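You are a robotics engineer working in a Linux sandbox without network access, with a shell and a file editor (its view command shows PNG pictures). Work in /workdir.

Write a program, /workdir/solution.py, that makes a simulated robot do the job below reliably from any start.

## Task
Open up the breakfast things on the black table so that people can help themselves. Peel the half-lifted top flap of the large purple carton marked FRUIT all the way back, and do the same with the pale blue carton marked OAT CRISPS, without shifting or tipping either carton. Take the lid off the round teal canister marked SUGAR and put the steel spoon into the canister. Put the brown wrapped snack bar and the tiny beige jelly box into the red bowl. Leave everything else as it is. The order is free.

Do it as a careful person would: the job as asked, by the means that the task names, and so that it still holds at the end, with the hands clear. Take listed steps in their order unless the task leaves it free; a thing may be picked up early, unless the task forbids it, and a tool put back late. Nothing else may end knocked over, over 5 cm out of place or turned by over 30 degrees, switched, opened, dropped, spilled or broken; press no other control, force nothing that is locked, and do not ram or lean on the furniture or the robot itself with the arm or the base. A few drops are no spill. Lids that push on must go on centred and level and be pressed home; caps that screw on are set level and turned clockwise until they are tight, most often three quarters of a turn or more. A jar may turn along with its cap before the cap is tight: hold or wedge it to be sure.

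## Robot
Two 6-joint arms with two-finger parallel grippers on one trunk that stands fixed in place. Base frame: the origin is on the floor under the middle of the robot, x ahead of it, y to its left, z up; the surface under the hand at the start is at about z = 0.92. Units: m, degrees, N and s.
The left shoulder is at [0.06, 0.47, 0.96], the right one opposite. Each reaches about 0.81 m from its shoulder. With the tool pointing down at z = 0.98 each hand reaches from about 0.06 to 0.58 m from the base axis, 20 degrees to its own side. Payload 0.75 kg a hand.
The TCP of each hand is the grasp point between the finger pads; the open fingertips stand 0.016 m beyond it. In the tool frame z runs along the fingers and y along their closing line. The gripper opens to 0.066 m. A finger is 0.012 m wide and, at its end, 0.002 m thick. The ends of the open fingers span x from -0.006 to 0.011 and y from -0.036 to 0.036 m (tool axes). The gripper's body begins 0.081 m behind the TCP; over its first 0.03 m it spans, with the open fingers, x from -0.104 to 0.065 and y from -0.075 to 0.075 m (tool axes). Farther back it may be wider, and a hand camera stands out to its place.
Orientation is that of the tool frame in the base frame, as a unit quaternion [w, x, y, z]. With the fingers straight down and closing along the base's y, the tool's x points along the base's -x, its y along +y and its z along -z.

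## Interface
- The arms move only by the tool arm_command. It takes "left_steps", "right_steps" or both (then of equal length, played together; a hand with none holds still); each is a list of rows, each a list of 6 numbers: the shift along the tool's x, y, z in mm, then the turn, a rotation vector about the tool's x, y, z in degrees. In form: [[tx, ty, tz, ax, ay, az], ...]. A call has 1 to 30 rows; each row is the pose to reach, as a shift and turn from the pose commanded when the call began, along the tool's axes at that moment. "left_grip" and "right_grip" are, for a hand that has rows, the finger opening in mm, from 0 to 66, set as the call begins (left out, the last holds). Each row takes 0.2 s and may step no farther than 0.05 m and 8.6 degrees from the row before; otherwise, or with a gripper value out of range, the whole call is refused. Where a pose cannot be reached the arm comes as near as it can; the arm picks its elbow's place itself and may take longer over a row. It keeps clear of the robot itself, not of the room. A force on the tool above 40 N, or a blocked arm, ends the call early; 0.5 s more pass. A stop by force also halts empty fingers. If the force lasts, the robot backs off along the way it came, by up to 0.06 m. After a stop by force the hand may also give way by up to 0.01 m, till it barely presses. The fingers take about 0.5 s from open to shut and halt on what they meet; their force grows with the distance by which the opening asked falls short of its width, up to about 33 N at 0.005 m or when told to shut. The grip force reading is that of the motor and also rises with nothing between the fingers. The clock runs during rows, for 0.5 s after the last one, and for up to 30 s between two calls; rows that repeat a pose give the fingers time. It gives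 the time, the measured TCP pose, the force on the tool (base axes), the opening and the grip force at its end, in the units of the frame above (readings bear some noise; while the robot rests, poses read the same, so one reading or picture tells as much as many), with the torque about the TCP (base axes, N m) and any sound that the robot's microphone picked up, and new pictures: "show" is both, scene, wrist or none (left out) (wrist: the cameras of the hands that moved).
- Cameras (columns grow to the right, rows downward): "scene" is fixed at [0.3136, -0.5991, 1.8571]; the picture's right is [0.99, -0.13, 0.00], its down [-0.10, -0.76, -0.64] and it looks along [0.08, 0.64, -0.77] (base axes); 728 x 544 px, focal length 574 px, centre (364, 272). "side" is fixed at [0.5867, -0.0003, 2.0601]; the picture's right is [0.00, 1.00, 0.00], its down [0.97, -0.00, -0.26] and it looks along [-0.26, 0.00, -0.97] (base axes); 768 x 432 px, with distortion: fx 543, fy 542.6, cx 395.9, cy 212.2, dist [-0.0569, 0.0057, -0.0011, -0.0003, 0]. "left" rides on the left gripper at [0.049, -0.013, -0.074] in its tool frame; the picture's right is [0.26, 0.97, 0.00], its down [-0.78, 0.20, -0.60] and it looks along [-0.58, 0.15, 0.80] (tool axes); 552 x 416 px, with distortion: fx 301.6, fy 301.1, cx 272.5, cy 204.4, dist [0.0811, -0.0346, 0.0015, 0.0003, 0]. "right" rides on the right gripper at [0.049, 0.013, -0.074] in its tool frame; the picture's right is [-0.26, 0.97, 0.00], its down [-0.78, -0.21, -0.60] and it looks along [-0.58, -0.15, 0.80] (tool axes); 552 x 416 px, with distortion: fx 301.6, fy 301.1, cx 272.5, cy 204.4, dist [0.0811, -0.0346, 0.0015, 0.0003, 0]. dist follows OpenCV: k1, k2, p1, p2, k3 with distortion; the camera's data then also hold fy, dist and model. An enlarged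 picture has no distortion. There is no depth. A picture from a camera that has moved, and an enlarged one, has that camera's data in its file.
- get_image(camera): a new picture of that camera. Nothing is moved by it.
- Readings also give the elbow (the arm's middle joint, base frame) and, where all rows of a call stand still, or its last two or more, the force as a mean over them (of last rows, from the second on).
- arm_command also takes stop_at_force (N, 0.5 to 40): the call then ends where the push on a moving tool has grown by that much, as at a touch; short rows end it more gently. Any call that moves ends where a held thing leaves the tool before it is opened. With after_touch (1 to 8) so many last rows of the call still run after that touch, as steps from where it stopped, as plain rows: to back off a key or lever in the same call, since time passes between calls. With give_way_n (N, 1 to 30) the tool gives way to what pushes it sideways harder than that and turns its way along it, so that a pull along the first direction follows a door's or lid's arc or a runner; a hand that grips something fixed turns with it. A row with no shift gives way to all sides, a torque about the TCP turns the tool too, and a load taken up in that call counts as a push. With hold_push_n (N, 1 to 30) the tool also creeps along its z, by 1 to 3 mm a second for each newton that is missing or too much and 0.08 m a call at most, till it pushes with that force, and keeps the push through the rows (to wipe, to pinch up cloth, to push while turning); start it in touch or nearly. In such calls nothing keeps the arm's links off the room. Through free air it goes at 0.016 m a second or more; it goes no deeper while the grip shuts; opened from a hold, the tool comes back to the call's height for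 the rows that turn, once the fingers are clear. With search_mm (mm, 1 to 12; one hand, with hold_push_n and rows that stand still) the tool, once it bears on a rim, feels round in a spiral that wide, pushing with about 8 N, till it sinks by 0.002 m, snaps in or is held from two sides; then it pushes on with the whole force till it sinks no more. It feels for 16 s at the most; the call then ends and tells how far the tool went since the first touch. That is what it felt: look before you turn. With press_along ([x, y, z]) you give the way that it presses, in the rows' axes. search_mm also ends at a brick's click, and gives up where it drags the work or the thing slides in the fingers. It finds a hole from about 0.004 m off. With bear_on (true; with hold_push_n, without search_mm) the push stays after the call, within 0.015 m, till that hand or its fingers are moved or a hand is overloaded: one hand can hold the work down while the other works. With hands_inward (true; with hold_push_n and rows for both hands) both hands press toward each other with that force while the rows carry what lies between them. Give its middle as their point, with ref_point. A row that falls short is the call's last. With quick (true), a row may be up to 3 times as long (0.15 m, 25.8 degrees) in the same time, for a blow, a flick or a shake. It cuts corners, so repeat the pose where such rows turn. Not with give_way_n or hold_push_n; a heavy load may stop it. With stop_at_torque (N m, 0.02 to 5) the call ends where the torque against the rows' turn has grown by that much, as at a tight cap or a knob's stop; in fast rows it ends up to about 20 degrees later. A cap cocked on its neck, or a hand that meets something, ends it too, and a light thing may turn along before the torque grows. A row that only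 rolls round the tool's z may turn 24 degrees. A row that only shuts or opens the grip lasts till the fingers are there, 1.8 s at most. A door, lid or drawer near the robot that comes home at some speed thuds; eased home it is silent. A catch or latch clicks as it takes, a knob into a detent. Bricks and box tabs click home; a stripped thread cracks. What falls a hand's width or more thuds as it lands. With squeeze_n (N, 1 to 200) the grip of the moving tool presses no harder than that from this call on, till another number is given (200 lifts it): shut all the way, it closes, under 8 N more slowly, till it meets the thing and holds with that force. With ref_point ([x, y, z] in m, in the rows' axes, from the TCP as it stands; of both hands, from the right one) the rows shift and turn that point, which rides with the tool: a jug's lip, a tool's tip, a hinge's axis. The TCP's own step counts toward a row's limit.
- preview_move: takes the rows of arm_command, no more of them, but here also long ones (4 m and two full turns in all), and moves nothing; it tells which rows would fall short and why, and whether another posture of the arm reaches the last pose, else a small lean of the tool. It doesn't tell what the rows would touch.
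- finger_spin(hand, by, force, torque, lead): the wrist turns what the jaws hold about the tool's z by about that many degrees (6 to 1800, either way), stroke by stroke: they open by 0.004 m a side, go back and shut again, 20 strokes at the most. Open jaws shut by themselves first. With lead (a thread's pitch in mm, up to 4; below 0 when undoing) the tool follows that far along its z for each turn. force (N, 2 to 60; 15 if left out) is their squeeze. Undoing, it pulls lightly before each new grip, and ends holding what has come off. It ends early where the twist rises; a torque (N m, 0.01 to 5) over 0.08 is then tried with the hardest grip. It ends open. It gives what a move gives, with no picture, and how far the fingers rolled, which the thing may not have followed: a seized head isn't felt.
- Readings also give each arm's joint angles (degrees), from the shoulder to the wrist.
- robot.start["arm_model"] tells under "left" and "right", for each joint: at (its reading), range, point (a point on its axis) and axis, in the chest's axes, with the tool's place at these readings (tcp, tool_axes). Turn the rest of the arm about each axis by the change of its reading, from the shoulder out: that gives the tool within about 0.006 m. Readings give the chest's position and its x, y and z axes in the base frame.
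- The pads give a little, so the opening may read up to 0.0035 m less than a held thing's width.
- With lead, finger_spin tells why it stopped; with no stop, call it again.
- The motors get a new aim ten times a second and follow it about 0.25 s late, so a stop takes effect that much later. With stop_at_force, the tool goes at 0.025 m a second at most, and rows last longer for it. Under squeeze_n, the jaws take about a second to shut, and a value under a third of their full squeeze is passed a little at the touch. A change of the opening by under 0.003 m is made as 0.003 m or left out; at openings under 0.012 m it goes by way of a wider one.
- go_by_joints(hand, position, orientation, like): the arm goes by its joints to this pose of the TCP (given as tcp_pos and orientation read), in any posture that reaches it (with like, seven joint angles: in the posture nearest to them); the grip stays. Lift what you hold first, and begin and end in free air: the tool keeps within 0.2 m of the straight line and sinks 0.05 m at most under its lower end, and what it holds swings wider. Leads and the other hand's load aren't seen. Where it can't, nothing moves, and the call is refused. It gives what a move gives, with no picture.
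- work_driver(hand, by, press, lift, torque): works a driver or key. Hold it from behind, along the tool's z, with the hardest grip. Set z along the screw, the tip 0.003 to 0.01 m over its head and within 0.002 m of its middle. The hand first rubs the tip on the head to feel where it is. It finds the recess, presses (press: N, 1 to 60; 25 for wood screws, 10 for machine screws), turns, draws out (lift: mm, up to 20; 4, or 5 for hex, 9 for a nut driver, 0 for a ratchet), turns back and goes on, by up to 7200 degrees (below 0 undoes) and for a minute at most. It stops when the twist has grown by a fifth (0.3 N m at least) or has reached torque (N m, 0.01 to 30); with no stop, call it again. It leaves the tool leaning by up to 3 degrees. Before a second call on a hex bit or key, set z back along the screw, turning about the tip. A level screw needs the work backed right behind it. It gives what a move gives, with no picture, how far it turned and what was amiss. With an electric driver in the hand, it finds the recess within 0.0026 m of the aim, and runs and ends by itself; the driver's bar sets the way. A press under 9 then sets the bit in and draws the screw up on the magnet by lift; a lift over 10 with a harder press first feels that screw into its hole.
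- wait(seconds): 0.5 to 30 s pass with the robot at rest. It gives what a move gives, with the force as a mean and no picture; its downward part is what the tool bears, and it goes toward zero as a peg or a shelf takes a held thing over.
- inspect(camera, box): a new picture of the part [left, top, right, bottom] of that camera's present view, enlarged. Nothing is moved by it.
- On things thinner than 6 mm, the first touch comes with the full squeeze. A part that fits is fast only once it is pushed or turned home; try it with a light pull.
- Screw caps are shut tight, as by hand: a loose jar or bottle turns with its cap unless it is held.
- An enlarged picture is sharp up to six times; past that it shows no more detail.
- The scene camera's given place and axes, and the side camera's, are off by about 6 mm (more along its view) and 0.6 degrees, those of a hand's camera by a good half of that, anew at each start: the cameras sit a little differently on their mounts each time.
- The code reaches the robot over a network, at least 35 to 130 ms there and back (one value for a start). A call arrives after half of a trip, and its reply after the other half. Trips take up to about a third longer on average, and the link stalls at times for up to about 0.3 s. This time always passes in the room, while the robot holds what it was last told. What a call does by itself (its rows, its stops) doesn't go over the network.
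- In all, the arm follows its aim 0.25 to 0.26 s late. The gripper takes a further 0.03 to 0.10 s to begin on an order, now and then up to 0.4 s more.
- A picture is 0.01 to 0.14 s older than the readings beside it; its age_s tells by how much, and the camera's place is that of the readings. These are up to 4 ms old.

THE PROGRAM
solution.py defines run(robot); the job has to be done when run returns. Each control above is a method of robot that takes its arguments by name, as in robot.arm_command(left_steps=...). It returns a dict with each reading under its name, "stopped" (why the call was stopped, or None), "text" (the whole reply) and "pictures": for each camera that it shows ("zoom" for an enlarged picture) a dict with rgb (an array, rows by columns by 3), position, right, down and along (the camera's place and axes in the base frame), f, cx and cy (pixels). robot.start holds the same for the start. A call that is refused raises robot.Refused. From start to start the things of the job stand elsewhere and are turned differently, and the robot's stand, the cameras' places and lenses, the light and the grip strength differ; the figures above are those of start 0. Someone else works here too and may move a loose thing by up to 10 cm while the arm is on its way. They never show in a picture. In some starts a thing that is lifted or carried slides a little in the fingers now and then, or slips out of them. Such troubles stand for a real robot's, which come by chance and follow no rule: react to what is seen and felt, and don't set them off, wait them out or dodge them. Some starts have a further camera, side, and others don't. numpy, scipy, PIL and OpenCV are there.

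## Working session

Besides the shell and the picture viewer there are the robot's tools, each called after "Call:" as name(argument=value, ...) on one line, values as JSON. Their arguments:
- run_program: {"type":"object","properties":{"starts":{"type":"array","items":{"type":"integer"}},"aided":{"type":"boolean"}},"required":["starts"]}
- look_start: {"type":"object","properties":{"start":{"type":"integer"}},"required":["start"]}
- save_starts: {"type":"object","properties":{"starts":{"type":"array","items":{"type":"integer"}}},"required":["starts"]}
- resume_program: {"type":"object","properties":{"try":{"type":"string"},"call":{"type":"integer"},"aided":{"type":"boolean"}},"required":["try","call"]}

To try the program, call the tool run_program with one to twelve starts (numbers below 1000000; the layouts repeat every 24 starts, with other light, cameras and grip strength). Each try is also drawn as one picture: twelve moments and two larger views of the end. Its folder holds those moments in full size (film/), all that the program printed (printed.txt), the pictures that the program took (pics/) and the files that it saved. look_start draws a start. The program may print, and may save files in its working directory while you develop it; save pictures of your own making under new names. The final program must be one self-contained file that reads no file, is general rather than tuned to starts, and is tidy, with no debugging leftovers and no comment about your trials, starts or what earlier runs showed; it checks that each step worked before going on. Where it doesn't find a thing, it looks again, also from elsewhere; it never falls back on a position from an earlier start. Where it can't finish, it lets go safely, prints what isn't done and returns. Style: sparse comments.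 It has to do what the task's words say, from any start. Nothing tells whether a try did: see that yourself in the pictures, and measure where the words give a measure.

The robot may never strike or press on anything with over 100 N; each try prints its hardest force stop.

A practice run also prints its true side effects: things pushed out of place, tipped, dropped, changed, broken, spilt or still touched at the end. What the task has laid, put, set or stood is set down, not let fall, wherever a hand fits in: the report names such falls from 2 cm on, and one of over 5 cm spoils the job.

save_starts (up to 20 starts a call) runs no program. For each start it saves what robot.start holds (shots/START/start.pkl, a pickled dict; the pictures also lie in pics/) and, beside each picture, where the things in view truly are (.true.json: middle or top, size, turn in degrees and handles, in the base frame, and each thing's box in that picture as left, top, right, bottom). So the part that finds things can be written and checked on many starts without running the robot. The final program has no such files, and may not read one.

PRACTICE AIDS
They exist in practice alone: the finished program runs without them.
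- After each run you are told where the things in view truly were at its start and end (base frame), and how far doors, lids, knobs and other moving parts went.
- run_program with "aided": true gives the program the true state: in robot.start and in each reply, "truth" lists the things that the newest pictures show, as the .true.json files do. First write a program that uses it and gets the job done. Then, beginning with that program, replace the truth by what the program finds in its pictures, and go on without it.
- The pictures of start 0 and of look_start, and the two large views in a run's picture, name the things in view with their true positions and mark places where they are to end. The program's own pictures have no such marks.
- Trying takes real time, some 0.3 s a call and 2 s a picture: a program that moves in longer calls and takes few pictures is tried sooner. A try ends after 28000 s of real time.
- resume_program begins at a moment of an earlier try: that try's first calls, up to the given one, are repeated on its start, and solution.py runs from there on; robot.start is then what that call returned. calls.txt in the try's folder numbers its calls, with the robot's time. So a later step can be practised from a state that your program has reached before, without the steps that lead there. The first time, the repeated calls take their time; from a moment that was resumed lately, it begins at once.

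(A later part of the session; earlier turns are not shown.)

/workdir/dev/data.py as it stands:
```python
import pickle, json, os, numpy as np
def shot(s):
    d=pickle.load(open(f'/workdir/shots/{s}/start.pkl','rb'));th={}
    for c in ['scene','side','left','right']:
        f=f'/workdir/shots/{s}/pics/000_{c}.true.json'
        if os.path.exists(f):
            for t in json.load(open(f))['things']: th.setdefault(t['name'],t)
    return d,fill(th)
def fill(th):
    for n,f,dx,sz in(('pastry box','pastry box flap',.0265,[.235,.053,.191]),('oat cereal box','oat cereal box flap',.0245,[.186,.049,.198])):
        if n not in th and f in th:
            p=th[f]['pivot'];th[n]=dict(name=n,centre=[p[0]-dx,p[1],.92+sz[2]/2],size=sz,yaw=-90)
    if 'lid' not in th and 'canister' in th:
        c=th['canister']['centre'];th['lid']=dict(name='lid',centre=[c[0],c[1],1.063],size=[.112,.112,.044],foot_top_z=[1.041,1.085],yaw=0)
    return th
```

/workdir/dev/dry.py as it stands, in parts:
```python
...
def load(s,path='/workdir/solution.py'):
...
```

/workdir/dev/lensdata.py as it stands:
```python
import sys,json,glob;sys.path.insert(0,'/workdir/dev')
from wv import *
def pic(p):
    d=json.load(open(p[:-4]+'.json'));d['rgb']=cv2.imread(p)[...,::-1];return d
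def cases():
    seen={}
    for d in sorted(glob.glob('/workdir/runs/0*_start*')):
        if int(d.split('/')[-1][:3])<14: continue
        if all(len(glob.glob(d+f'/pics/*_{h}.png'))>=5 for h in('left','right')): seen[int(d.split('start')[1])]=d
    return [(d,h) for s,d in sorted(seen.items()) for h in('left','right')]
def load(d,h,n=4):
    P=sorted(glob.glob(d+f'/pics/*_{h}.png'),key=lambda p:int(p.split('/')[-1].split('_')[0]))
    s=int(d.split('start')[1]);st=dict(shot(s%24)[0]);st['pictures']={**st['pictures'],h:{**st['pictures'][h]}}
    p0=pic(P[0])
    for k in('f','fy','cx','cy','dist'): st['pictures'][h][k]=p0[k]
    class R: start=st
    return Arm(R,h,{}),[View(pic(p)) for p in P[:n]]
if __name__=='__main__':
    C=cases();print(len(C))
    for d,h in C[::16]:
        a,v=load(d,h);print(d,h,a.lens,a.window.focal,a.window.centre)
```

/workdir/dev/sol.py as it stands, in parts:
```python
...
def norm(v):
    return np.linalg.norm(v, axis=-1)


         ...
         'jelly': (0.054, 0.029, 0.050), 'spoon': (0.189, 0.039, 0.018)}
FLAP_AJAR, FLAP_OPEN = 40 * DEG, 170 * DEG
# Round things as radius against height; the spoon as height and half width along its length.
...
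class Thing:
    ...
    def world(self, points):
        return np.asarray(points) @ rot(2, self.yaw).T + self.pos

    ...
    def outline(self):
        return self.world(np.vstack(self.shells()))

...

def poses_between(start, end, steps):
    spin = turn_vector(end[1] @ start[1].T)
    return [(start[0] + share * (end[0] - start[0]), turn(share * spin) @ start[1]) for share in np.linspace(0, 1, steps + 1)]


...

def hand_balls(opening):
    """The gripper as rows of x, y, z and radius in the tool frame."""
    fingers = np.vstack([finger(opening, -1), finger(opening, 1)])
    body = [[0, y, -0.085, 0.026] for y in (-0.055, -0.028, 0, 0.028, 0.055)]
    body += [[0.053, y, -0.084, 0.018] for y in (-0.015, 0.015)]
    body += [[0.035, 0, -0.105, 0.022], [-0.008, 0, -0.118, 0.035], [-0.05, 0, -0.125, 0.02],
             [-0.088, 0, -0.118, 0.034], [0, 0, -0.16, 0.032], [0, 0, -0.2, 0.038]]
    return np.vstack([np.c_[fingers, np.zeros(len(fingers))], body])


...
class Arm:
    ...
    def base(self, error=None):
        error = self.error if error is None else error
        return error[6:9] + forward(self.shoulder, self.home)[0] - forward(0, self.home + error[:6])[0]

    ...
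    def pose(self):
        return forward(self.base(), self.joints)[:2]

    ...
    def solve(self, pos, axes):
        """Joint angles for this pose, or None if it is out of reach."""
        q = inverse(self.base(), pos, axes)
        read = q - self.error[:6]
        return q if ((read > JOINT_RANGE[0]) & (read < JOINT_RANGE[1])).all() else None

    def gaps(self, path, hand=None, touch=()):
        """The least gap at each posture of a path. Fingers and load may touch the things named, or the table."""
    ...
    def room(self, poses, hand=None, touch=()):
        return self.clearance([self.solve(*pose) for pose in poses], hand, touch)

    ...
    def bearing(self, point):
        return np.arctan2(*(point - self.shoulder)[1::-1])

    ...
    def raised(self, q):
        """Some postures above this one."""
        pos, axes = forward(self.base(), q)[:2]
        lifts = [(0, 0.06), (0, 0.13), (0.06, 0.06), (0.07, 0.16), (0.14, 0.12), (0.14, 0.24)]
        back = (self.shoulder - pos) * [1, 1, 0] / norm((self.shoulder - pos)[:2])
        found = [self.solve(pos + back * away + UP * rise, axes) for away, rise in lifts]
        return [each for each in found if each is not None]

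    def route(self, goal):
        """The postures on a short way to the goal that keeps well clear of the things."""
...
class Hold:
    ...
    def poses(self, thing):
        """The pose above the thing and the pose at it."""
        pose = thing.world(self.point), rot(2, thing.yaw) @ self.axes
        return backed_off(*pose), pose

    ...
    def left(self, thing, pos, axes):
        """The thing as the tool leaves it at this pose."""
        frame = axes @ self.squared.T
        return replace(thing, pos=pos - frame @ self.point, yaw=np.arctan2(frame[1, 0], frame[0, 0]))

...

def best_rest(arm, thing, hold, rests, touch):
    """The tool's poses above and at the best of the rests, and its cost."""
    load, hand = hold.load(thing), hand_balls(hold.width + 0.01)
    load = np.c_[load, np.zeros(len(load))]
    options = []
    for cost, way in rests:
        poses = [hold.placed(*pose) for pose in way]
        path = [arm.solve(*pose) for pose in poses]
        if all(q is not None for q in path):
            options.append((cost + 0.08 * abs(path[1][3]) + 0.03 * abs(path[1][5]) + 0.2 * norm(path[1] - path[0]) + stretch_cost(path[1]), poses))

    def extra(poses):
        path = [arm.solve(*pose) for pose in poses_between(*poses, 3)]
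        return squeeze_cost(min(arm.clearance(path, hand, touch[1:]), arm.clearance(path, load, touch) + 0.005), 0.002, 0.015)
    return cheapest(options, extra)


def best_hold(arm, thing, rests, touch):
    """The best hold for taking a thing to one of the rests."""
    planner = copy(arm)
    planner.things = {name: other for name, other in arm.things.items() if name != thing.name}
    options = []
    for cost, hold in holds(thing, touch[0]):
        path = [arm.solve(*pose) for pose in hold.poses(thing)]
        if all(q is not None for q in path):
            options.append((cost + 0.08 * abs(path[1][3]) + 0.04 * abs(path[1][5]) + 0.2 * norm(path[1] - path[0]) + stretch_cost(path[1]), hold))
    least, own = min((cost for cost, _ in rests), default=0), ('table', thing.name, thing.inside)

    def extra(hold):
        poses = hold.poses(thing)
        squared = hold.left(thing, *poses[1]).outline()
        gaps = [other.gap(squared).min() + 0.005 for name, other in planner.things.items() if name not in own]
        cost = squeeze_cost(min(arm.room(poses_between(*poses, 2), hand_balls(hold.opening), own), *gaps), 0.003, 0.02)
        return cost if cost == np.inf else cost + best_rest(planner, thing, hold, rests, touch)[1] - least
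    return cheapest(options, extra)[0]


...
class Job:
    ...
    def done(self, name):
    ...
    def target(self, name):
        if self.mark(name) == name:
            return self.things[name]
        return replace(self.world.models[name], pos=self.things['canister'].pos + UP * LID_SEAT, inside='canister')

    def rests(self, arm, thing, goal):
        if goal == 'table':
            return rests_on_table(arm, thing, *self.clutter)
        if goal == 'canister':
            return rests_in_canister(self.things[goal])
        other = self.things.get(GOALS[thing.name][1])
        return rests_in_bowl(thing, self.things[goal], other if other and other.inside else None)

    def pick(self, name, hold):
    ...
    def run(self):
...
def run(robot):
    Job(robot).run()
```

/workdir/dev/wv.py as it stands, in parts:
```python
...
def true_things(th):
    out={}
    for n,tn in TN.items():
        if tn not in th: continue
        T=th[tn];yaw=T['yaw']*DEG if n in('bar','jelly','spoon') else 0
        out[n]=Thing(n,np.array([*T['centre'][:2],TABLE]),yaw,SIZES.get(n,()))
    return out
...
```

View /workdir/view/m.png

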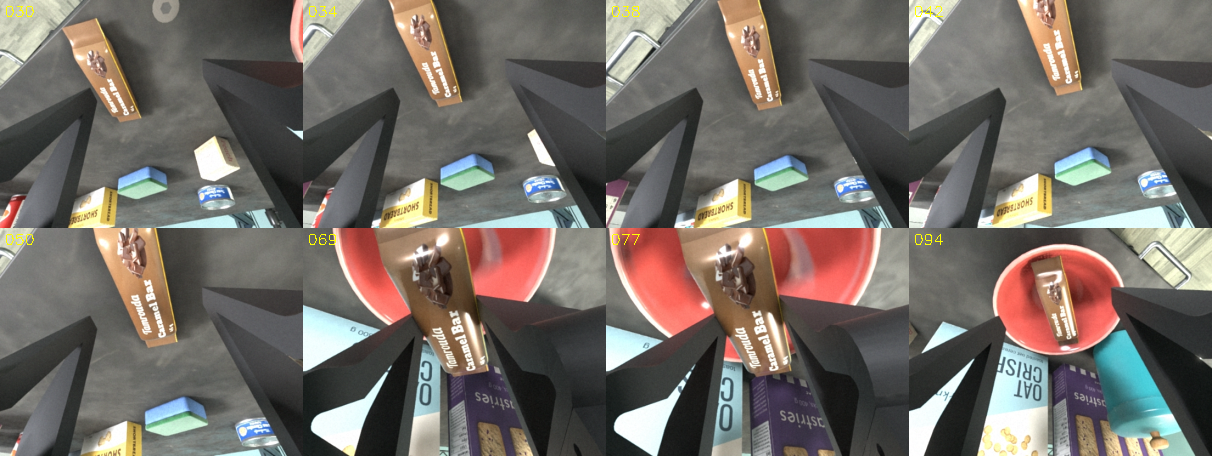

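```bash
cd /workdir/dev; python3 - <<'E'
from data import shot
import numpy as np
for s in range(24):
    st,th=shot(s);b=np.array(th['camera power brick']['centre'][:2])-[.595,.385]
    import wv
    T=wv.true_things(th)
    print('%2d off%5.2f,%5.2f'%(s,*b),' '.join('%s %.2f,%.2f%s'%(n[:3],*T[n].pos[:2],',%4.0f'%np.degrees(T[n].yaw) if n in('bar','jelly','spoon') else '') for n in('fruit','oat','canister','bowl','bar','jelly','spoon')))
print(list(th))
E
```

```text
 0 off 0.00, 0.00 fru 0.55,0.21 oat 0.55,-0.04 can 0.39,0.16 bow 0.36,-0.06 bar 0.34,-0.23,  60 jel 0.56,-0.30,-176 spo 0.34,0.32, 164
 1 off 0.00, 0.10 fru 0.55,0.22 oat 0.55,-0.03 can 0.36,0.15 bow 0.36,-0.01 bar 0.37,-0.17, -13 jel 0.43,-0.29,  28 spo 0.36,0.39,-130
 2 off 0.00, 0.10 fru 0.55,0.21 oat 0.55,-0.04 can 0.43,0.15 bow 0.38,-0.01 bar 0.34,-0.19,  74 jel 0.57,-0.30,  17 spo 0.44,0.36, -91
 3 off 0.00, 0.00 fru 0.55,0.19 oat 0.55,-0.06 can 0.42,0.15 bow 0.38,-0.05 bar 0.31,-0.20,-140 jel 0.61,-0.25,  79 spo 0.40,0.29,   4
 4 off 0.00, 0.00 fru 0.55,0.20 oat 0.55,-0.05 can 0.37,0.13 bow 0.43,-0.07 bar 0.29,-0.18,  99 jel 0.38,-0.25, -80 spo 0.35,0.26,  11
 5 off 0.00, 0.10 fru 0.55,0.05 oat 0.55,-0.20 can 0.43,0.03 bow 0.41,-0.20 bar 0.37,-0.32,-177 jel 0.39,-0.40,  47 spo 0.41,0.19,-171
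 6 off 0.05, 0.10 fru 0.60,0.11 oat 0.60,-0.14 can 0.39,0.06 bow 0.43,-0.12 bar 0.42,-0.39, -94 jel 0.42,-0.27,  13 spo 0.40,0.24,  -5
 7 off 0.00, 0.00 fru 0.59,0.08 oat 0.58,-0.17 can 0.35,0.02 bow 0.46,-0.16 bar 0.34,-0.36,  74 jel 0.46,-0.39,  -2 spo 0.42,0.13,   0
 8 off 0.00, 0.10 fru 0.55,0.06 oat 0.55,-0.19 can 0.43,0.00 bow 0.35,-0.18 bar 0.38,-0.30,   0 jel 0.41,-0.39,  82 spo 0.35,0.14,-179
 9 off 0.00, 0.20 fru 0.55,0.17 oat 0.55,-0.08 can 0.36,0.10 bow 0.41,-0.10 bar 0.36,-0.25,-155 jel 0.47,-0.33, 109 spo 0.41,0.30, 143
10 off 0.00, 0.10 fru 0.55,0.10 oat 0.55,-0.15 can 0.36,0.04 bow 0.36,-0.14 bar 0.38,-0.34,-118 jel 0.60,-0.31, -18 spo 0.34,0.28, 158
11 off 0.05,-0.05 fru 0.60,0.11 oat 0.60,-0.14 can 0.43,0.02 bow 0.42,-0.14 bar 0.42,-0.29,-169 jel 0.53,-0.35,  -5 spo 0.41,0.17,  24
12 off 0.05, 0.05 fru 0.57,0.13 oat 0.57,-0.12 can 0.37,0.06 bow 0.38,-0.10 bar 0.38,-0.26,-106 jel 0.49,-0.30, -10 spo 0.38,0.32,-115
13 off 0.00, 0.00 fru 0.55,0.13 oat 0.55,-0.12 can 0.33,0.09 bow 0.39,-0.09 bar 0.34,-0.22,  15 jel 0.45,-0.26, -94 spo 0.39,0.25,  86
14 off 0.05,-0.05 fru 0.60,0.10 oat 0.60,-0.15 can 0.42,0.03 bow 0.44,-0.12 bar 0.44,-0.28, 100 jel 0.51,-0.36,  65 spo 0.46,0.19, -40
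15 off 0.00, 0.10 fru 0.55,0.14 oat 0.55,-0.11 can 0.33,0.10 bow 0.39,-0.05 bar 0.35,-0.21,-158 jel 0.35,-0.29,  61 spo 0.41,0.29,-170
16 off 0.00, 0.00 fru 0.55,0.12 oat 0.55,-0.14 can 0.45,0.06 bow 0.37,-0.10 bar 0.45,-0.32,  -2 jel 0.48,-0.38,  67 spo 0.34,0.25, 140
17 off 0.05, 0.05 fru 0.57,0.13 oat 0.57,-0.12 can 0.45,0.08 bow 0.41,-0.09 bar 0.37,-0.25, 160 jel 0.59,-0.27, -64 spo 0.40,0.25,  39
18 off 0.00, 0.00 fru 0.55,0.16 oat 0.55,-0.09 can 0.42,0.09 bow 0.33,-0.10 bar 0.36,-0.23, 161 jel 0.55,-0.31, 104 spo 0.35,0.27,  -1
19 off 0.00, 0.20 fru 0.55,0.14 oat 0.55,-0.11 can 0.37,0.07 bow 0.39,-0.08 bar 0.42,-0.32,-159 jel 0.46,-0.20,-119 spo 0.45,0.33, 162
20 off 0.00, 0.10 fru 0.55,0.12 oat 0.55,-0.13 can 0.37,0.05 bow 0.41,-0.13 bar 0.41,-0.34, -76 jel 0.62,-0.27, -72 spo 0.31,0.24,  63
21 off 0.05,-0.05 fru 0.60,0.15 oat 0.60,-0.10 can 0.39,0.08 bow 0.45,-0.09 bar 0.40,-0.32, 137 jel 0.67,-0.20,   8 spo 0.40,0.25, 153
22 off 0.00, 0.00 fru 0.55,0.18 oat 0.55,-0.07 can 0.44,0.11 bow 0.43,-0.06 bar 0.40,-0.30,  38 jel 0.50,-0.23, -80 spo 0.41,0.27,  46
23 off 0.00,-0.10 fru 0.55,0.10 oat 0.55,-0.15 can 0.39,0.04 bow 0.35,-0.13 bar 0.31,-0.38,  89 jel 0.59,-0.31, 173 spo 0.37,0.17,  23
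['pastry box flap', 'oat cereal box flap', 'canister', 'spoon', 'snack bar', 'bowl', 'jelly box', 'sponge', 'camera power brick', 'camera mains cord', 'oat cereal box', 'pastry pack', 'right table drawer', 'pastry box', 'lid']
```

```bash
cd /workdir/dev; export OMP_NUM_THREADS=1; cat > dry_mc.py <<'E'
"""python3 dev/dry_mc.py A B : dry runs on made-up layouts A..B-1 (or a list)"""
from dry import *
import dry
def dense(t):
    P=t.outline();P=np.vstack([P[::max(1,len(P)//40)]]);return np.vstack([P,(P[:,None]+P[None]).reshape(-1,3)[::7]/2])
def gap(a,b): return b.gap(dense(a)).min()
def made(seed,T,G):
    rng=np.random.default_rng(seed);U=rng.uniform
    while True:
        off=np.array([rng.choice([0,0,0,.05]),rng.choice([-.1,-.05,0,0,0,.05,.1,.1,.2])]);y0=U(.04,.22)
        if .385+off[1]-y0>.175: break
    x0=.55+(off[0] if rng.random()<.7 else U(0,.04))
    T['fruit'].pos[:2]=x0,y0;T['oat'].pos[:2]=x0,y0-.25
    R={'canister':(.33,.45,-.09,-.02),'bowl':(.33,.46,-.28,-.19),'bar':(.29,.45,-.51,-.35),'jelly':(.35,.67,-.52,-.34),'spoon':(.31,.46,.05,.19)}
    for _ in range(5000):
        for n,(a,b,c,d) in R.items():
            T[n].pos[:2]=U(a,b),y0+U(c,d)
            if n in('bar','jelly','spoon'): T[n].yaw=U(-np.pi,np.pi)
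        N=[n for n in T if n!='lid']
        if all(T[n].pos[0]>.29+off[0]+.03*(n in('bowl','canister')) and -.42<T[n].pos[1]<.35+off[1] for n in R) and np.linalg.norm(T['jelly'].pos[:2]-off-[.57,-.495])>.1 and all(gap(T[a],T[b])>.02 for a in R for b in N if a!=b): break
    else: return made(seed+100000,T,G)
    T.pop('lid',None);return off
def setup(seed):
    G,R,T=load(0);off=made(seed,T,G);b=off+[.595,.385]
    def clutter(W,views,radius):
        P=G['table_grid'](.01,.15)
        return P,1.*((P[...,0]<b[0]-.335+radius)|(P[...,1]>b[1]+.085-radius)|((P[...,0]>b[0]-.12-radius)&(P[...,1]>b[1]-.03-radius)))
    G['World'].clutter=clutter;return G,R,T,off
def one(seed):
    import io,contextlib,traceback
    G,R,T,off=setup(seed);J=G['Job'](R);pick=G['Job'].pick;log=[];f=io.StringIO();t0=time.time()
    desc=' '.join('%s %.2f,%.2f%s'%(n[:3],*T[n].pos[:2],',%.0f'%np.degrees(T[n].yaw) if n in('bar','jelly','spoon') else '') for n in T)
    def pk(j,name,h): log.append(name[0]+j.arm.name[0]);pick(j,name,h)
    G['Job'].pick=pk
    with contextlib.redirect_stdout(f):
        try: J.run()
        except Exception: print(traceback.format_exc()[-300:])
    out='; '.join(dict.fromkeys(f.getvalue().strip().split('\n')))
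    return '%d t%.0f %s | %s'%(seed,time.time()-t0,' '.join(log),out)+(' | off %s '%off+desc if out!='All done.' else '')
if __name__=='__main__':
    if sys.argv[1]=='gaps':
        D={}
        for s in range(24):
            G,R,T=load(s);T.pop('lid',None)
            for a in('canister','bowl','bar','jelly','spoon'): D.setdefault(a,[]).append(round(1000*min(gap(T[a],T[b]) for b in T if b!=a)))
        for a in D: print(a,sorted(D[a])[:12])
        sys.exit()
    from multiprocessing import Pool
    for o in Pool(2).imap(one,map(int,sys.argv[1].split(',')) if len(sys.argv)<3 else range(int(sys.argv[1]),int(sys.argv[2]))): print(o,flush=True)
E
python3 dry_mc.py gaps; timeout 500 python3 dry_mc.py 0 8
```

```text
canister [20, 26, 34, 34, 34, 38, 38, 38, 38, 39, 42, 44]
bowl [19, 22, 24, 25, 28, 30, 31, 32, 33, 33, 34, 35]
bar [19, 32, 33, 33, 34, 37, 37, 39, 40, 40, 42, 47]
jelly [14, 18, 28, 31, 36, 36, 37, 37, 38, 39, 40, 40]
spoon [28, 31, 35, 35, 36, 40, 41, 46, 50, 61, 64, 67]
0 t10 br jr ll sl | All done.
1 t7 br jr ll sl | All done.
2 t7 br jr ll sl | All done.
3 t10 br jr ll sl | All done.
4 t30 br jr ll sl sl | All done.
5 t17 br jr ll sl | All done.
6 t19 br jr ll sl sl | All done.
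7 t15 br jr ll sl | All done.
```

```bash
cd /workdir/dev; export OMP_NUM_THREADS=1; python3 dry_mc.py 8 208 > /tmp/mc1.txt 2>&1; echo finished
```

```text
Still running in the background as job /tmp/bash_jobs.1000/3268c6d5857e (pid 14836).
```

```bash
wc -l /tmp/mc1.txt; grep -v "| All done.$" /tmp/mc1.txt | cut -c1-330; grep "| All done.$" /tmp/mc1.txt | cut -d' ' -f3- | sort | uniq -c | sort -rn
```

```text
189 /tmp/mc1.txt
13 t56 br jr ll sl sl sl sl sl sl sl sl sl sl sl sl sl sl sl sl sl sl | Not done: spoon into the canister. | off [0.05 0.1 ] fru 0.56,0.19 oat 0.56,-0.06 can 0.41,0.17 bow 0.40,-0.04 bar 0.37,-0.28,5 jel 0.58,-0.24,-64 spo 0.37,0.26,-179
19 t10 br jr | Setback: neither arm can get at the lid; Not done: lid off the canister onto the table, spoon into the canister. | off [0. 0.] fru 0.55,0.21 oat 0.55,-0.04 can 0.39,0.16 bow 0.40,-0.07 bar 0.37,-0.29,-157 jel 0.61,-0.29,80 spo 0.38,0.33,3
20 t19 br ll sl | Setback: neither arm can get at the jelly; Not done: jelly box into the bowl. | off [0.05 0.  ] fru 0.60,0.12 oat 0.60,-0.13 can 0.40,0.04 bow 0.45,-0.14 bar 0.37,-0.33,-51 jel 0.64,-0.24,40 spo 0.35,0.19,-12
29 t49 br jr ll sl sl sl sl sl sl sl sl sl sl sl sl sl sl sl sl sl sl | Not done: spoon into the canister. | off [0. 0.] fru 0.55,0.09 oat 0.55,-0.16 can 0.40,0.05 bow 0.34,-0.14 bar 0.44,-0.39,-30 jel 0.36,-0.29,-122 spo 0.41,0.17,160
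44 t19 br jr jr jr jr jr jr ll sl jr | Setback: no clear way for the right arm; All done. | off [ 0.   -0.05] fru 0.55,0.09 oat 0.55,-0.16 can 0.42,0.02 bow 0.35,-0.12 bar 0.36,-0.38,-104 jel 0.66,-0.32,8 spo 0.33,0.26,-60
48 t17 br jr ll sl | Setback: no clear way for the left arm; Setback: the lid was not found; Not done: lid off the canister onto the table. | off [0. 0.] fru 0.55,0.15 oat 0.55,-0.10 can 0.37,0.12 bow 0.34,-0.09 bar 0.34,-0.23,146 jel 0.63,-0.30,-147 spo 0.40,0.28,-78
53 t4 br jr ll sl | Setback: neither arm can get at the oat; Not done: flap of the oat carton. | off [0.05 0.  ] fru 0.60,0.21 oat 0.60,-0.04 can 0.40,0.16 bow 0.43,-0.06 bar 0.42,-0.29,19 jel 0.54,-0.24,132 spo 0.43,0.26,155
55 t10 br jr ll sl | Setback: neither arm can get at the oat; Not done: flap of the oat carton. | off [0.05 0.1 ] fru 0.60,0.20 oat 0.60,-0.05 can 0.42,0.15 bow 0.38,-0.00 bar 0.39,-0.28,69 jel 0.61,-0.22,-39 spo 0.40,0.31,-71
72 t11 br jr ll sl | Setback: neither arm can get at the fruit; Not done: flap of the fruit carton. | off [0.05 0.1 ] fru 0.60,0.04 oat 0.60,-0.21 can 0.44,0.01 bow 0.43,-0.18 bar 0.39,-0.37,-164 jel 0.36,-0.30,-138 spo 0.44,0.15,33
80 t43 br jr ll sl sl | Setback: neither arm can get at the fruit; Not done: flap of the fruit carton. | off [0.05 0.1 ] fru 0.60,0.04 oat 0.60,-0.21 can 0.43,-0.02 bow 0.38,-0.17 bar 0.38,-0.35,-151 jel 0.46,-0.41,68 spo 0.43,0.12,47
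94 t16 br jr ll sl | Setback: no clear way for the left arm; Setback: the lid was not found; Not done: lid off the canister onto the table. | off [0. 0.] fru 0.55,0.18 oat 0.55,-0.07 can 0.40,0.16 bow 0.37,-0.08 bar 0.42,-0.27,167 jel 0.62,-0.19,-139 spo 0.33,0.35,143
96 t69 br jr ll sl sl sl sl sl sl sl sl sl sl sl sl sl sl sl sl sl sl | Not done: spoon into the canister. | off [0.05 0.1 ] fru 0.60,0.17 oat 0.60,-0.08 can 0.42,0.14 bow 0.43,-0.06 bar 0.36,-0.31,66 jel 0.52,-0.22,153 spo 0.46,0.23,153
111 t83 br jr ll | Setback: neither arm can get at the spoon; Not done: spoon into the canister. | off [ 0.   -0.05] fru 0.55,0.07 oat 0.55,-0.18 can 0.41,0.00 bow 0.41,-0.16 bar 0.33,-0.38,172 jel 0.65,-0.28,-98 spo 0.41,0.17,96
136 t12 br jr ll sl | Setback: neither arm can get at the fruit; Not done: flap of the fruit carton. | off [ 0.05 -0.05] fru 0.60,0.05 oat 0.60,-0.20 can 0.44,-0.00 bow 0.44,-0.20 bar 0.35,-0.38,38 jel 0.61,-0.33,-180 spo 0.41,0.15,-128
149 t14 br jr ll | Setback: neither arm can get at the spoon; Not done: spoon into the canister. | off [ 0.  -0.1] fru 0.55,0.09 oat 0.55,-0.16 can 0.38,0.04 bow 0.37,-0.14 bar 0.38,-0.35,-56 jel 0.42,-0.28,-21 spo 0.37,0.16,147
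156 t10 br jr ll sl | Setback: neither arm can get at the fruit; Not done: flap of the fruit carton. | off [ 0.05 -0.05] fru 0.60,0.04 oat 0.60,-0.21 can 0.38,-0.00 bow 0.40,-0.17 bar 0.41,-0.39,-139 jel 0.58,-0.38,15 spo 0.45,0.22,165
157 t15 br jr ll | Setback: neither arm can get at the spoon; Not done: spoon into the canister. | off [0. 0.] fru 0.55,0.20 oat 0.55,-0.05 can 0.43,0.15 bow 0.33,-0.05 bar 0.30,-0.18,178 jel 0.63,-0.21,-117 spo 0.40,0.28,176
183 t8 br jr ll sl | Setback: neither arm can get at the oat; Not done: flap of the oat carton. | off [0.05 0.2 ] fru 0.60,0.20 oat 0.60,-0.05 can 0.39,0.15 bow 0.39,-0.01 bar 0.42,-0.20,79 jel 0.52,-0.25,25 spo 0.34,0.38,-141
194 t6 br jr ll sl | Setback: neither arm can get at the oat; Not done: flap of the oat carton. | off [0.05 0.1 ] fru 0.60,0.20 oat 0.60,-0.05 can 0.39,0.17 bow 0.43,-0.03 bar 0.39,-0.31,-15 jel 0.61,-0.29,17 spo 0.44,0.27,155
    167 br jr ll sl | All done.
      2 br jr jr ll sl | All done.
      1 br jr ll sl sl | All done.
```

```bash
cd /workdir/dev; export OMP_NUM_THREADS=1; sleep 30; tail -n +190 /tmp/mc1.txt | grep -v "| All done.$" | cut -c1-300; cat > t_a.py <<'E'
from dry_mc import *
for seed,name in((53,'oat'),(72,'fruit'),(136,'fruit'),(194,'oat')):
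    G,R,T,off=setup(seed);J=G['Job'](R);J.things.update(T);arm=J.arms[G['HANDS'][name]];c=T[name];side=np.sign(arm.shoulder[1]-c.pos[1])
    for y in(.04,.055,.07,.085):
        print(seed,y,[ ''.join('.' if arm.solve(*p) is not None else 'x' for p in G['flap_poses'](arm,c,(y*side,arm.bearing(c.pos)*sh)))+' %.0f'%(G['inverse'](arm.base(),*G['flap_poses'](arm,c,(y*side,arm.bearing(c.pos)*sh))[-2])[2]*57.3) for sh in(.35,.7,1,1.2)])
for s in(21,6,7,0,5):
    G,R,T=load(s);J=G['Job'](R);J.things.update(T)
    for name in('oat','fruit'):
        arm=J.arms[G['HANDS'][name]];st=G['flap_style'](arm,T[name]);print(s,name,np.round(st,3),round(arm.bearing(T[name].pos),2),np.degrees(arm.solve(*G['flap_poses'](arm,T[name],st)[-2])).round())
E
python3 t_a.py
```

```text
53 0.04 ['......xxxx 0', '........xx 13', '.xxx....xx 16', '.x......xx 10']
53 0.055 ['.......xxx 0', '..x....... 22', '.xxx...... 23', '.x......x. 19']
53 0.07 ['........xx 17', '..xx...... 28', '.xxx...... 29', '.xx....... 25']
53 0.085 ['.......... 25', '.xxx...... 33', '.xxx...... 33', '.xx....... 30']
72 0.04 ['......xxxx 0', '.......xxx 10', '.xxx....xx 13', '.xx....xxx 5']
72 0.055 ['.......xxx 0', '..x.....x. 21', '.xxx....x. 22', '.xx.....xx 17']
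72 0.07 ['........xx 15', '..xx...... 27', '.xxx...... 28', '.xx....... 24']
72 0.085 ['.......... 24', '.xxx...... 32', '.xxx...... 32', '.xx....... 28']
136 0.04 ['.......xxx 0', '........x. 18', '.xxx....x. 20', '.xx.....xx 16']
136 0.055 ['.......xxx 12', '..x....... 26', '.xxx...... 27', '.xx....... 23']
136 0.07 ['.......... 22', '..xx...... 31', '.xxx...... 31', '.xx....... 28']
136 0.085 ['.......... 29', '.xxx...... 36', '.xxx...... 35', '.xx....... 32']
194 0.04 ['.......xxx 0', '........x. 20', '.xxx...... 22', '.xx.....x. 19']
194 0.055 ['........xx 15', '..x....... 27', '.xxx...... 28', '.x........ 25']
194 0.07 ['.......... 24', '..xx...... 32', '.xxx...... 33', '.xx....... 30']
194 0.085 ['.......... 30', '.xxx...... 37', '.xxx...... 36', '.xx....... 33']
21 oat [-0.06  0.21] 0.6 [ 34.  43.  35. -26.  48. -60.]
21 fruit [ 0.06 -0.19] -0.54 [-30.  37.  45.  24.  42.  61.]
6 oat [-0.06  0.19] 0.55 [ 31.  37.  44. -25.  44. -61.]
6 fruit [ 0.06 -0.2 ] -0.58 [-33.  42.  37.  25.  46.  60.]
7 oat [-0.04  0.  ] 0.52 [ 33.  35.  48. -38.  50. -45.]
7 fruit [ 0.06 -0.22] -0.64 [-37.  44.  35.  28.  48.  58.]
0 oat [-0.06  0.25] 0.72 [ 43.  41.  38. -32.  50. -53.]
0 fruit [ 0.04 -0.  ] -0.49 [-31.  25.  64.  40.  43.  41.]
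5 oat [-0.02  0.  ] 0.5 [ 34.  27.  60. -41.  47. -40.]
5 fruit [ 0.06 -0.25] -0.71 [-41.  41.  40.  32.  48.  53.]
```

```bash
cd /workdir/dev; export OMP_NUM_THREADS=1; cat > t_b.py <<'E'
from dry_mc import *
from dataclasses import replace
from copy import copy
def prep(seed):
    G,R,T,off=setup(seed);J=G['Job'](R);J.things.update(T);J.clutter=J.world.clutter([],.066)
    for n in('oat','fruit'): J.things[n].flap=G['FLAP_OPEN']
    for n in('bar','jelly'): J.things.pop(n)
    arm=J.arms['left'];lid=J.target('lid');hold=G['best_hold'](arm,lid,J.rests(arm,lid,'table'),('table',));J.things['canister'].covered=False
    way,c=G['best_rest'](arm,lid,hold,J.rests(arm,lid,'table'),('table',));J.things['lid']=replace(hold.left(lid,*way[1]),inside='')
    return G,J,arm
def two(seed):
    G,J,arm=prep(seed);sp=J.things['spoon'];out='%d lid %s can %s spoon %s %.0f\n'%(seed,J.things['lid'].pos[:2].round(2),J.things['canister'].pos[:2].round(2),sp.pos[:2].round(2),sp.yaw*57.3)
    pl=copy(arm);pl.things={n:t for n,t in J.things.items() if n!='spoon'};rc=J.rests(arm,sp,'canister')
    H=[h for c,h in G['holds'](sp,'canister') if np.allclose(h.axes,h.squared)]
    out+=' insert '+' '.join('%.1f'%G['best_rest'](pl,sp,h,rc,('canister',))[1] for h in H)+'\n'
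    R=[]
    for c,h in G['holds'](sp,'table'):
        P=h.poses(sp)
        if all(arm.solve(*p) is not None for p in P): R.append([arm.room(G['poses_between'](*P,2),G['hand_balls'](o),('table','spoon','')) for o in(h.opening,.026)])
    out+=' grasp room %d %s\n'%(len(R),np.max(R,0).round(4))
    for _ in range(2):
        hold=G['best_hold'](arm,sp,J.rests(arm,sp,'table'),('table',))
        if not hold: out+=' no table hold';break
        way,c=G['best_rest'](pl,sp,hold,J.rests(arm,sp,'table'),('table',));sp=J.things['spoon']=hold.left(sp,*way[1]);out+=' -> %s %.0f c%.1f'%(sp.pos[:2].round(2),sp.yaw*57.3,c)
    return out
if __name__=='__main__':
    from multiprocessing import Pool
    for o in Pool(2).imap(two,map(int,sys.argv[1:])): print(o,flush=True)
E
timeout 570 python3 t_b.py 13 29 96 111 149 157
```

```text
13 lid [0.39 0.37] can [0.41 0.17] spoon [0.37 0.26] -179
 insert 0.4 0.4 0.4 0.4 0.4 0.6 0.7 0.3 0.3 0.3 0.3 0.4 0.8 0.8 0.4 0.4 0.4 0.5 0.5 inf inf 0.2 0.3 0.4 inf inf inf inf
 grasp room 323 [0.02 0.02]
 -> [0.63 0.34] 140 c4.4 -> [0.63 0.34] 140 c4.1
29 lid [0.42 0.28] can [0.4  0.05] spoon [0.41 0.17] 160
 insert 0.4 0.3 0.3 0.3 0.4 0.6 0.7 0.3 0.3 0.3 0.3 0.4 0.7 0.8 0.3 0.3 0.4 0.5 0.5 inf inf 0.3 0.3 0.4 inf inf inf inf
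 grasp room 218 [0.02 0.02]
 -> [0.62 0.24] 140 c5.1 -> [0.62 0.24] 140 c4.9
96 lid [0.46 0.35] can [0.42 0.14] spoon [0.46 0.23] 153
 insert 0.4 0.4 0.4 0.4 0.4 0.6 0.7 0.3 0.3 0.3 0.3 0.4 0.8 0.8 0.4 0.4 0.4 0.5 0.5 inf inf 0.2 0.3 0.4 inf inf inf inf
 grasp room 182 [0.02 0.02]
 -> [0.67 0.36] 160 c5.6 -> [0.67 0.36] 160 c5.4
111 lid [0.38 0.35] can [0.41 0.  ] spoon [0.41 0.17] 96
 insert 1.0 0.5 0.3 0.3 0.4 0.6 0.7 0.5 0.3 0.3 0.3 0.4 0.7 0.8 0.6 0.3 0.4 0.5 0.5 inf inf 0.4 0.3 0.4 inf inf inf inf
 grasp room 282 [0.06 0.06]
 no table hold
149 lid [0.39 0.28] can [0.38 0.04] spoon [0.37 0.16] 147
 insert 0.4 0.3 0.3 0.3 0.4 0.6 0.7 0.3 0.3 0.3 0.3 0.4 0.7 0.8 0.4 0.3 0.4 0.5 0.5 inf inf 0.3 0.3 0.4 inf inf inf inf
 grasp room 207 [0.03 0.03]
 no table hold
157 lid [0.4  0.39] can [0.43 0.15] spoon [0.4  0.28] 176
 insert 0.4 0.4 0.4 0.4 0.4 0.6 0.7 0.3 0.3 0.3 0.3 0.4 0.8 0.8 0.4 0.4 0.4 0.5 0.5 inf inf 0.2 0.3 0.4 inf inf inf inf
 grasp room 281 [0.02 0.03]
 no table hold
```

```bash
cd /workdir; export OMP_NUM_THREADS=1; tail -n +190 /tmp/mc1.txt | grep -v "| All done.$" | cut -c1-300; cat dev/t_all.py; cat > dev/t_e.py <<'E'
from dry_mc import *
import traceback
def two(seed):
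    G,R,T,off=setup(seed);J=G['Job'](R);route=G['Arm'].route;log=[]
    def rt(a,goal):
        try: return route(a,goal)
        except Exception:
            hand=G['hand_balls'](.066) if a.load is None else a.hand()
            log.append('%s ends %s q0 %s q1 %s tcp0 %s tcp1 %s load %s raised %d,%d %s'%(seed,a.gaps([a.joints,goal],hand).round(3),np.degrees(a.joints).round(),np.degrees(goal).round(),a.pose[0].round(2),G['forward'](a.base(),goal)[0].round(2),a.load is not None,len(a.raised(a.joints)),len(a.raised(goal)),[f.name for f in traceback.extract_stack()[-6:-2]]));raise
    G['Arm'].route=rt
    import io,contextlib
    with contextlib.redirect_stdout(io.StringIO()): J.run()
    return '\n'.join(list(dict.fromkeys(log))[:4])
from multiprocessing import Pool
for o in Pool(2).imap(two,map(int,sys.argv[1:])): print(o,flush=True)
E
cd dev; python3 t_e.py 44 48 94
```

```text
"""survey + lid plan + spoon plan from the saved pictures of every start run so far"""
from lensdata import *
from multiprocessing import Pool
import os
def survey(d):
    s=int(d.split('start')[1]);st,th=shot(s%24);st=dict(st);key=lambda p:int(p.split('/')[-1].split('_')[0])
    P={c:sorted(glob.glob(d+f'/pics/*_{c}.png'),key=key) for c in('scene','side','left','right')}
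    st['pictures']={c:pic(P[c][0]) if c in('scene','side') else {**st['pictures'][c],'rgb':pic(P[c][0])['rgb']} for c in P if P[c]}
    class R:
        start=st
        def get_image(self,camera): return dict(pictures={camera:pic(self.next)})
    r=R();J=Job(r);W=J.world;views=[];plain=[];up=int(d.split('/')[-1][:3])>37
    for c in st['pictures']:
        if c in W.arms and up: r.next=P[c][1];plain.append(W.snap(c))
        for p in P[c][1+up:4+up] if c in W.arms else P[c][1:2]: r.next=p;views.append(W.snap(c))
    views.sort(key=lambda v:v.camera.name in W.arms)
    for a in W.arms.values(): a.find_lens([v for v in plain+views if v.camera is a])
    names=set(COLOUR)-{'lid'};f=W.study(views,names);J.clutter=W.clutter(views,.066)
    return J,th,names-set(f)
def one(d):
    f='/tmp/sv/'+d.split('/')[-1]
    if os.path.exists(f):
        things,clutter,err,miss=pickle.load(open(f,'rb'));st,th=shot(int(d.split('start')[1])%24)
        class R: start=st
        J=Job(R);J.things.update(things);J.clutter=clutter
        for h in err: J.arms[h].error=err[h]
    else:
        J,th,miss=survey(d);pickle.dump((J.things,J.clutter,{h:a.error for h,a in J.arms.items()},miss),open(f,'wb'))
    T=true_things(th);e=max(norm(t.pos-T[n].pos) for n,t in J.things.items() if n in T)
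    for n in miss: J.things[n]=T[n]
    for n in CARTONS: J.things[n].flap=FLAP_OPEN
    for n in('bar','jelly'): J.things.pop(n,None)
    lid=J.target('lid');arm=J.arms['left'];o='%-9s%s e%2.0f '%(d[14:].replace('_start','/'),miss or '',e*1e3)
    hold=best_hold(arm,lid,J.rests(arm,lid,'table'),('table',));J.things['canister'].covered=False
    if hold is None: return o+'NO LID PLAN'
    way,c=best_rest(arm,lid,hold,J.rests(arm,lid,'table'),('table',));lid=J.things['lid']=replace(hold.left(lid,*way[1]),inside='');p=lid.pos
    b=np.array(th['camera power brick']['centre']);g=norm(np.maximum(abs(p-b)[:2]-[.059,.025],0))-.0555
    ok=best_hold(arm,J.things['spoon'],rests_in_canister(J.things['canister']),('canister',))
    return o+'%.2f,%.2f c%4.1f br%3.0f ed%3.0f,%3.0f sp%3.0f %s'%(*p[:2],c,g*1e3,(p[0]-b[0]+.335)*1e3,(b[1]+.085-p[1])*1e3,(J.things['spoon'].gap(p[None])[0]-.0555)*1e3,'' if ok else 'NO SPOON')
if __name__=='__main__':
    os.makedirs('/tmp/sv',exist_ok=True)
    D=sorted({d for d,h in cases()},key=lambda d:int(d.split('start')[1])%24)
    for o in Pool(2).imap(one,D): print(o,flush=True)
44 ends [0.06 0.01] q0 [51. 10. 80. -0. 80.  1.] q1 [15. 52. 25. -3. 81.  7.] tcp0 [ 0.3  -0.17  1.06] tcp1 [ 0.65 -0.32  1.03] load False raised 5,2 ['attempt', 'safely', 'step', 'pick']
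48 ends [0.05 0.01] q0 [-52.   0.  85.  11.  52. -16.] q1 [-16.  47.  42.  -4.  46.   6.] tcp0 [0.35 0.14 1.15] tcp1 [0.7  0.28 1.02] load True raised 6,5 ['attempt', 'safely', 'step', 'place']
94 ends [0.05 0.01] q0 [ -22.   18.   65.  -43.   87. -103.] q1 [ -10.   55.   29.  -24.   58. -144.] tcp0 [0.4  0.19 1.14] tcp1 [0.71 0.28 1.02] load True raised 4,2 ['attempt', 'safely', 'step', 'place']
```

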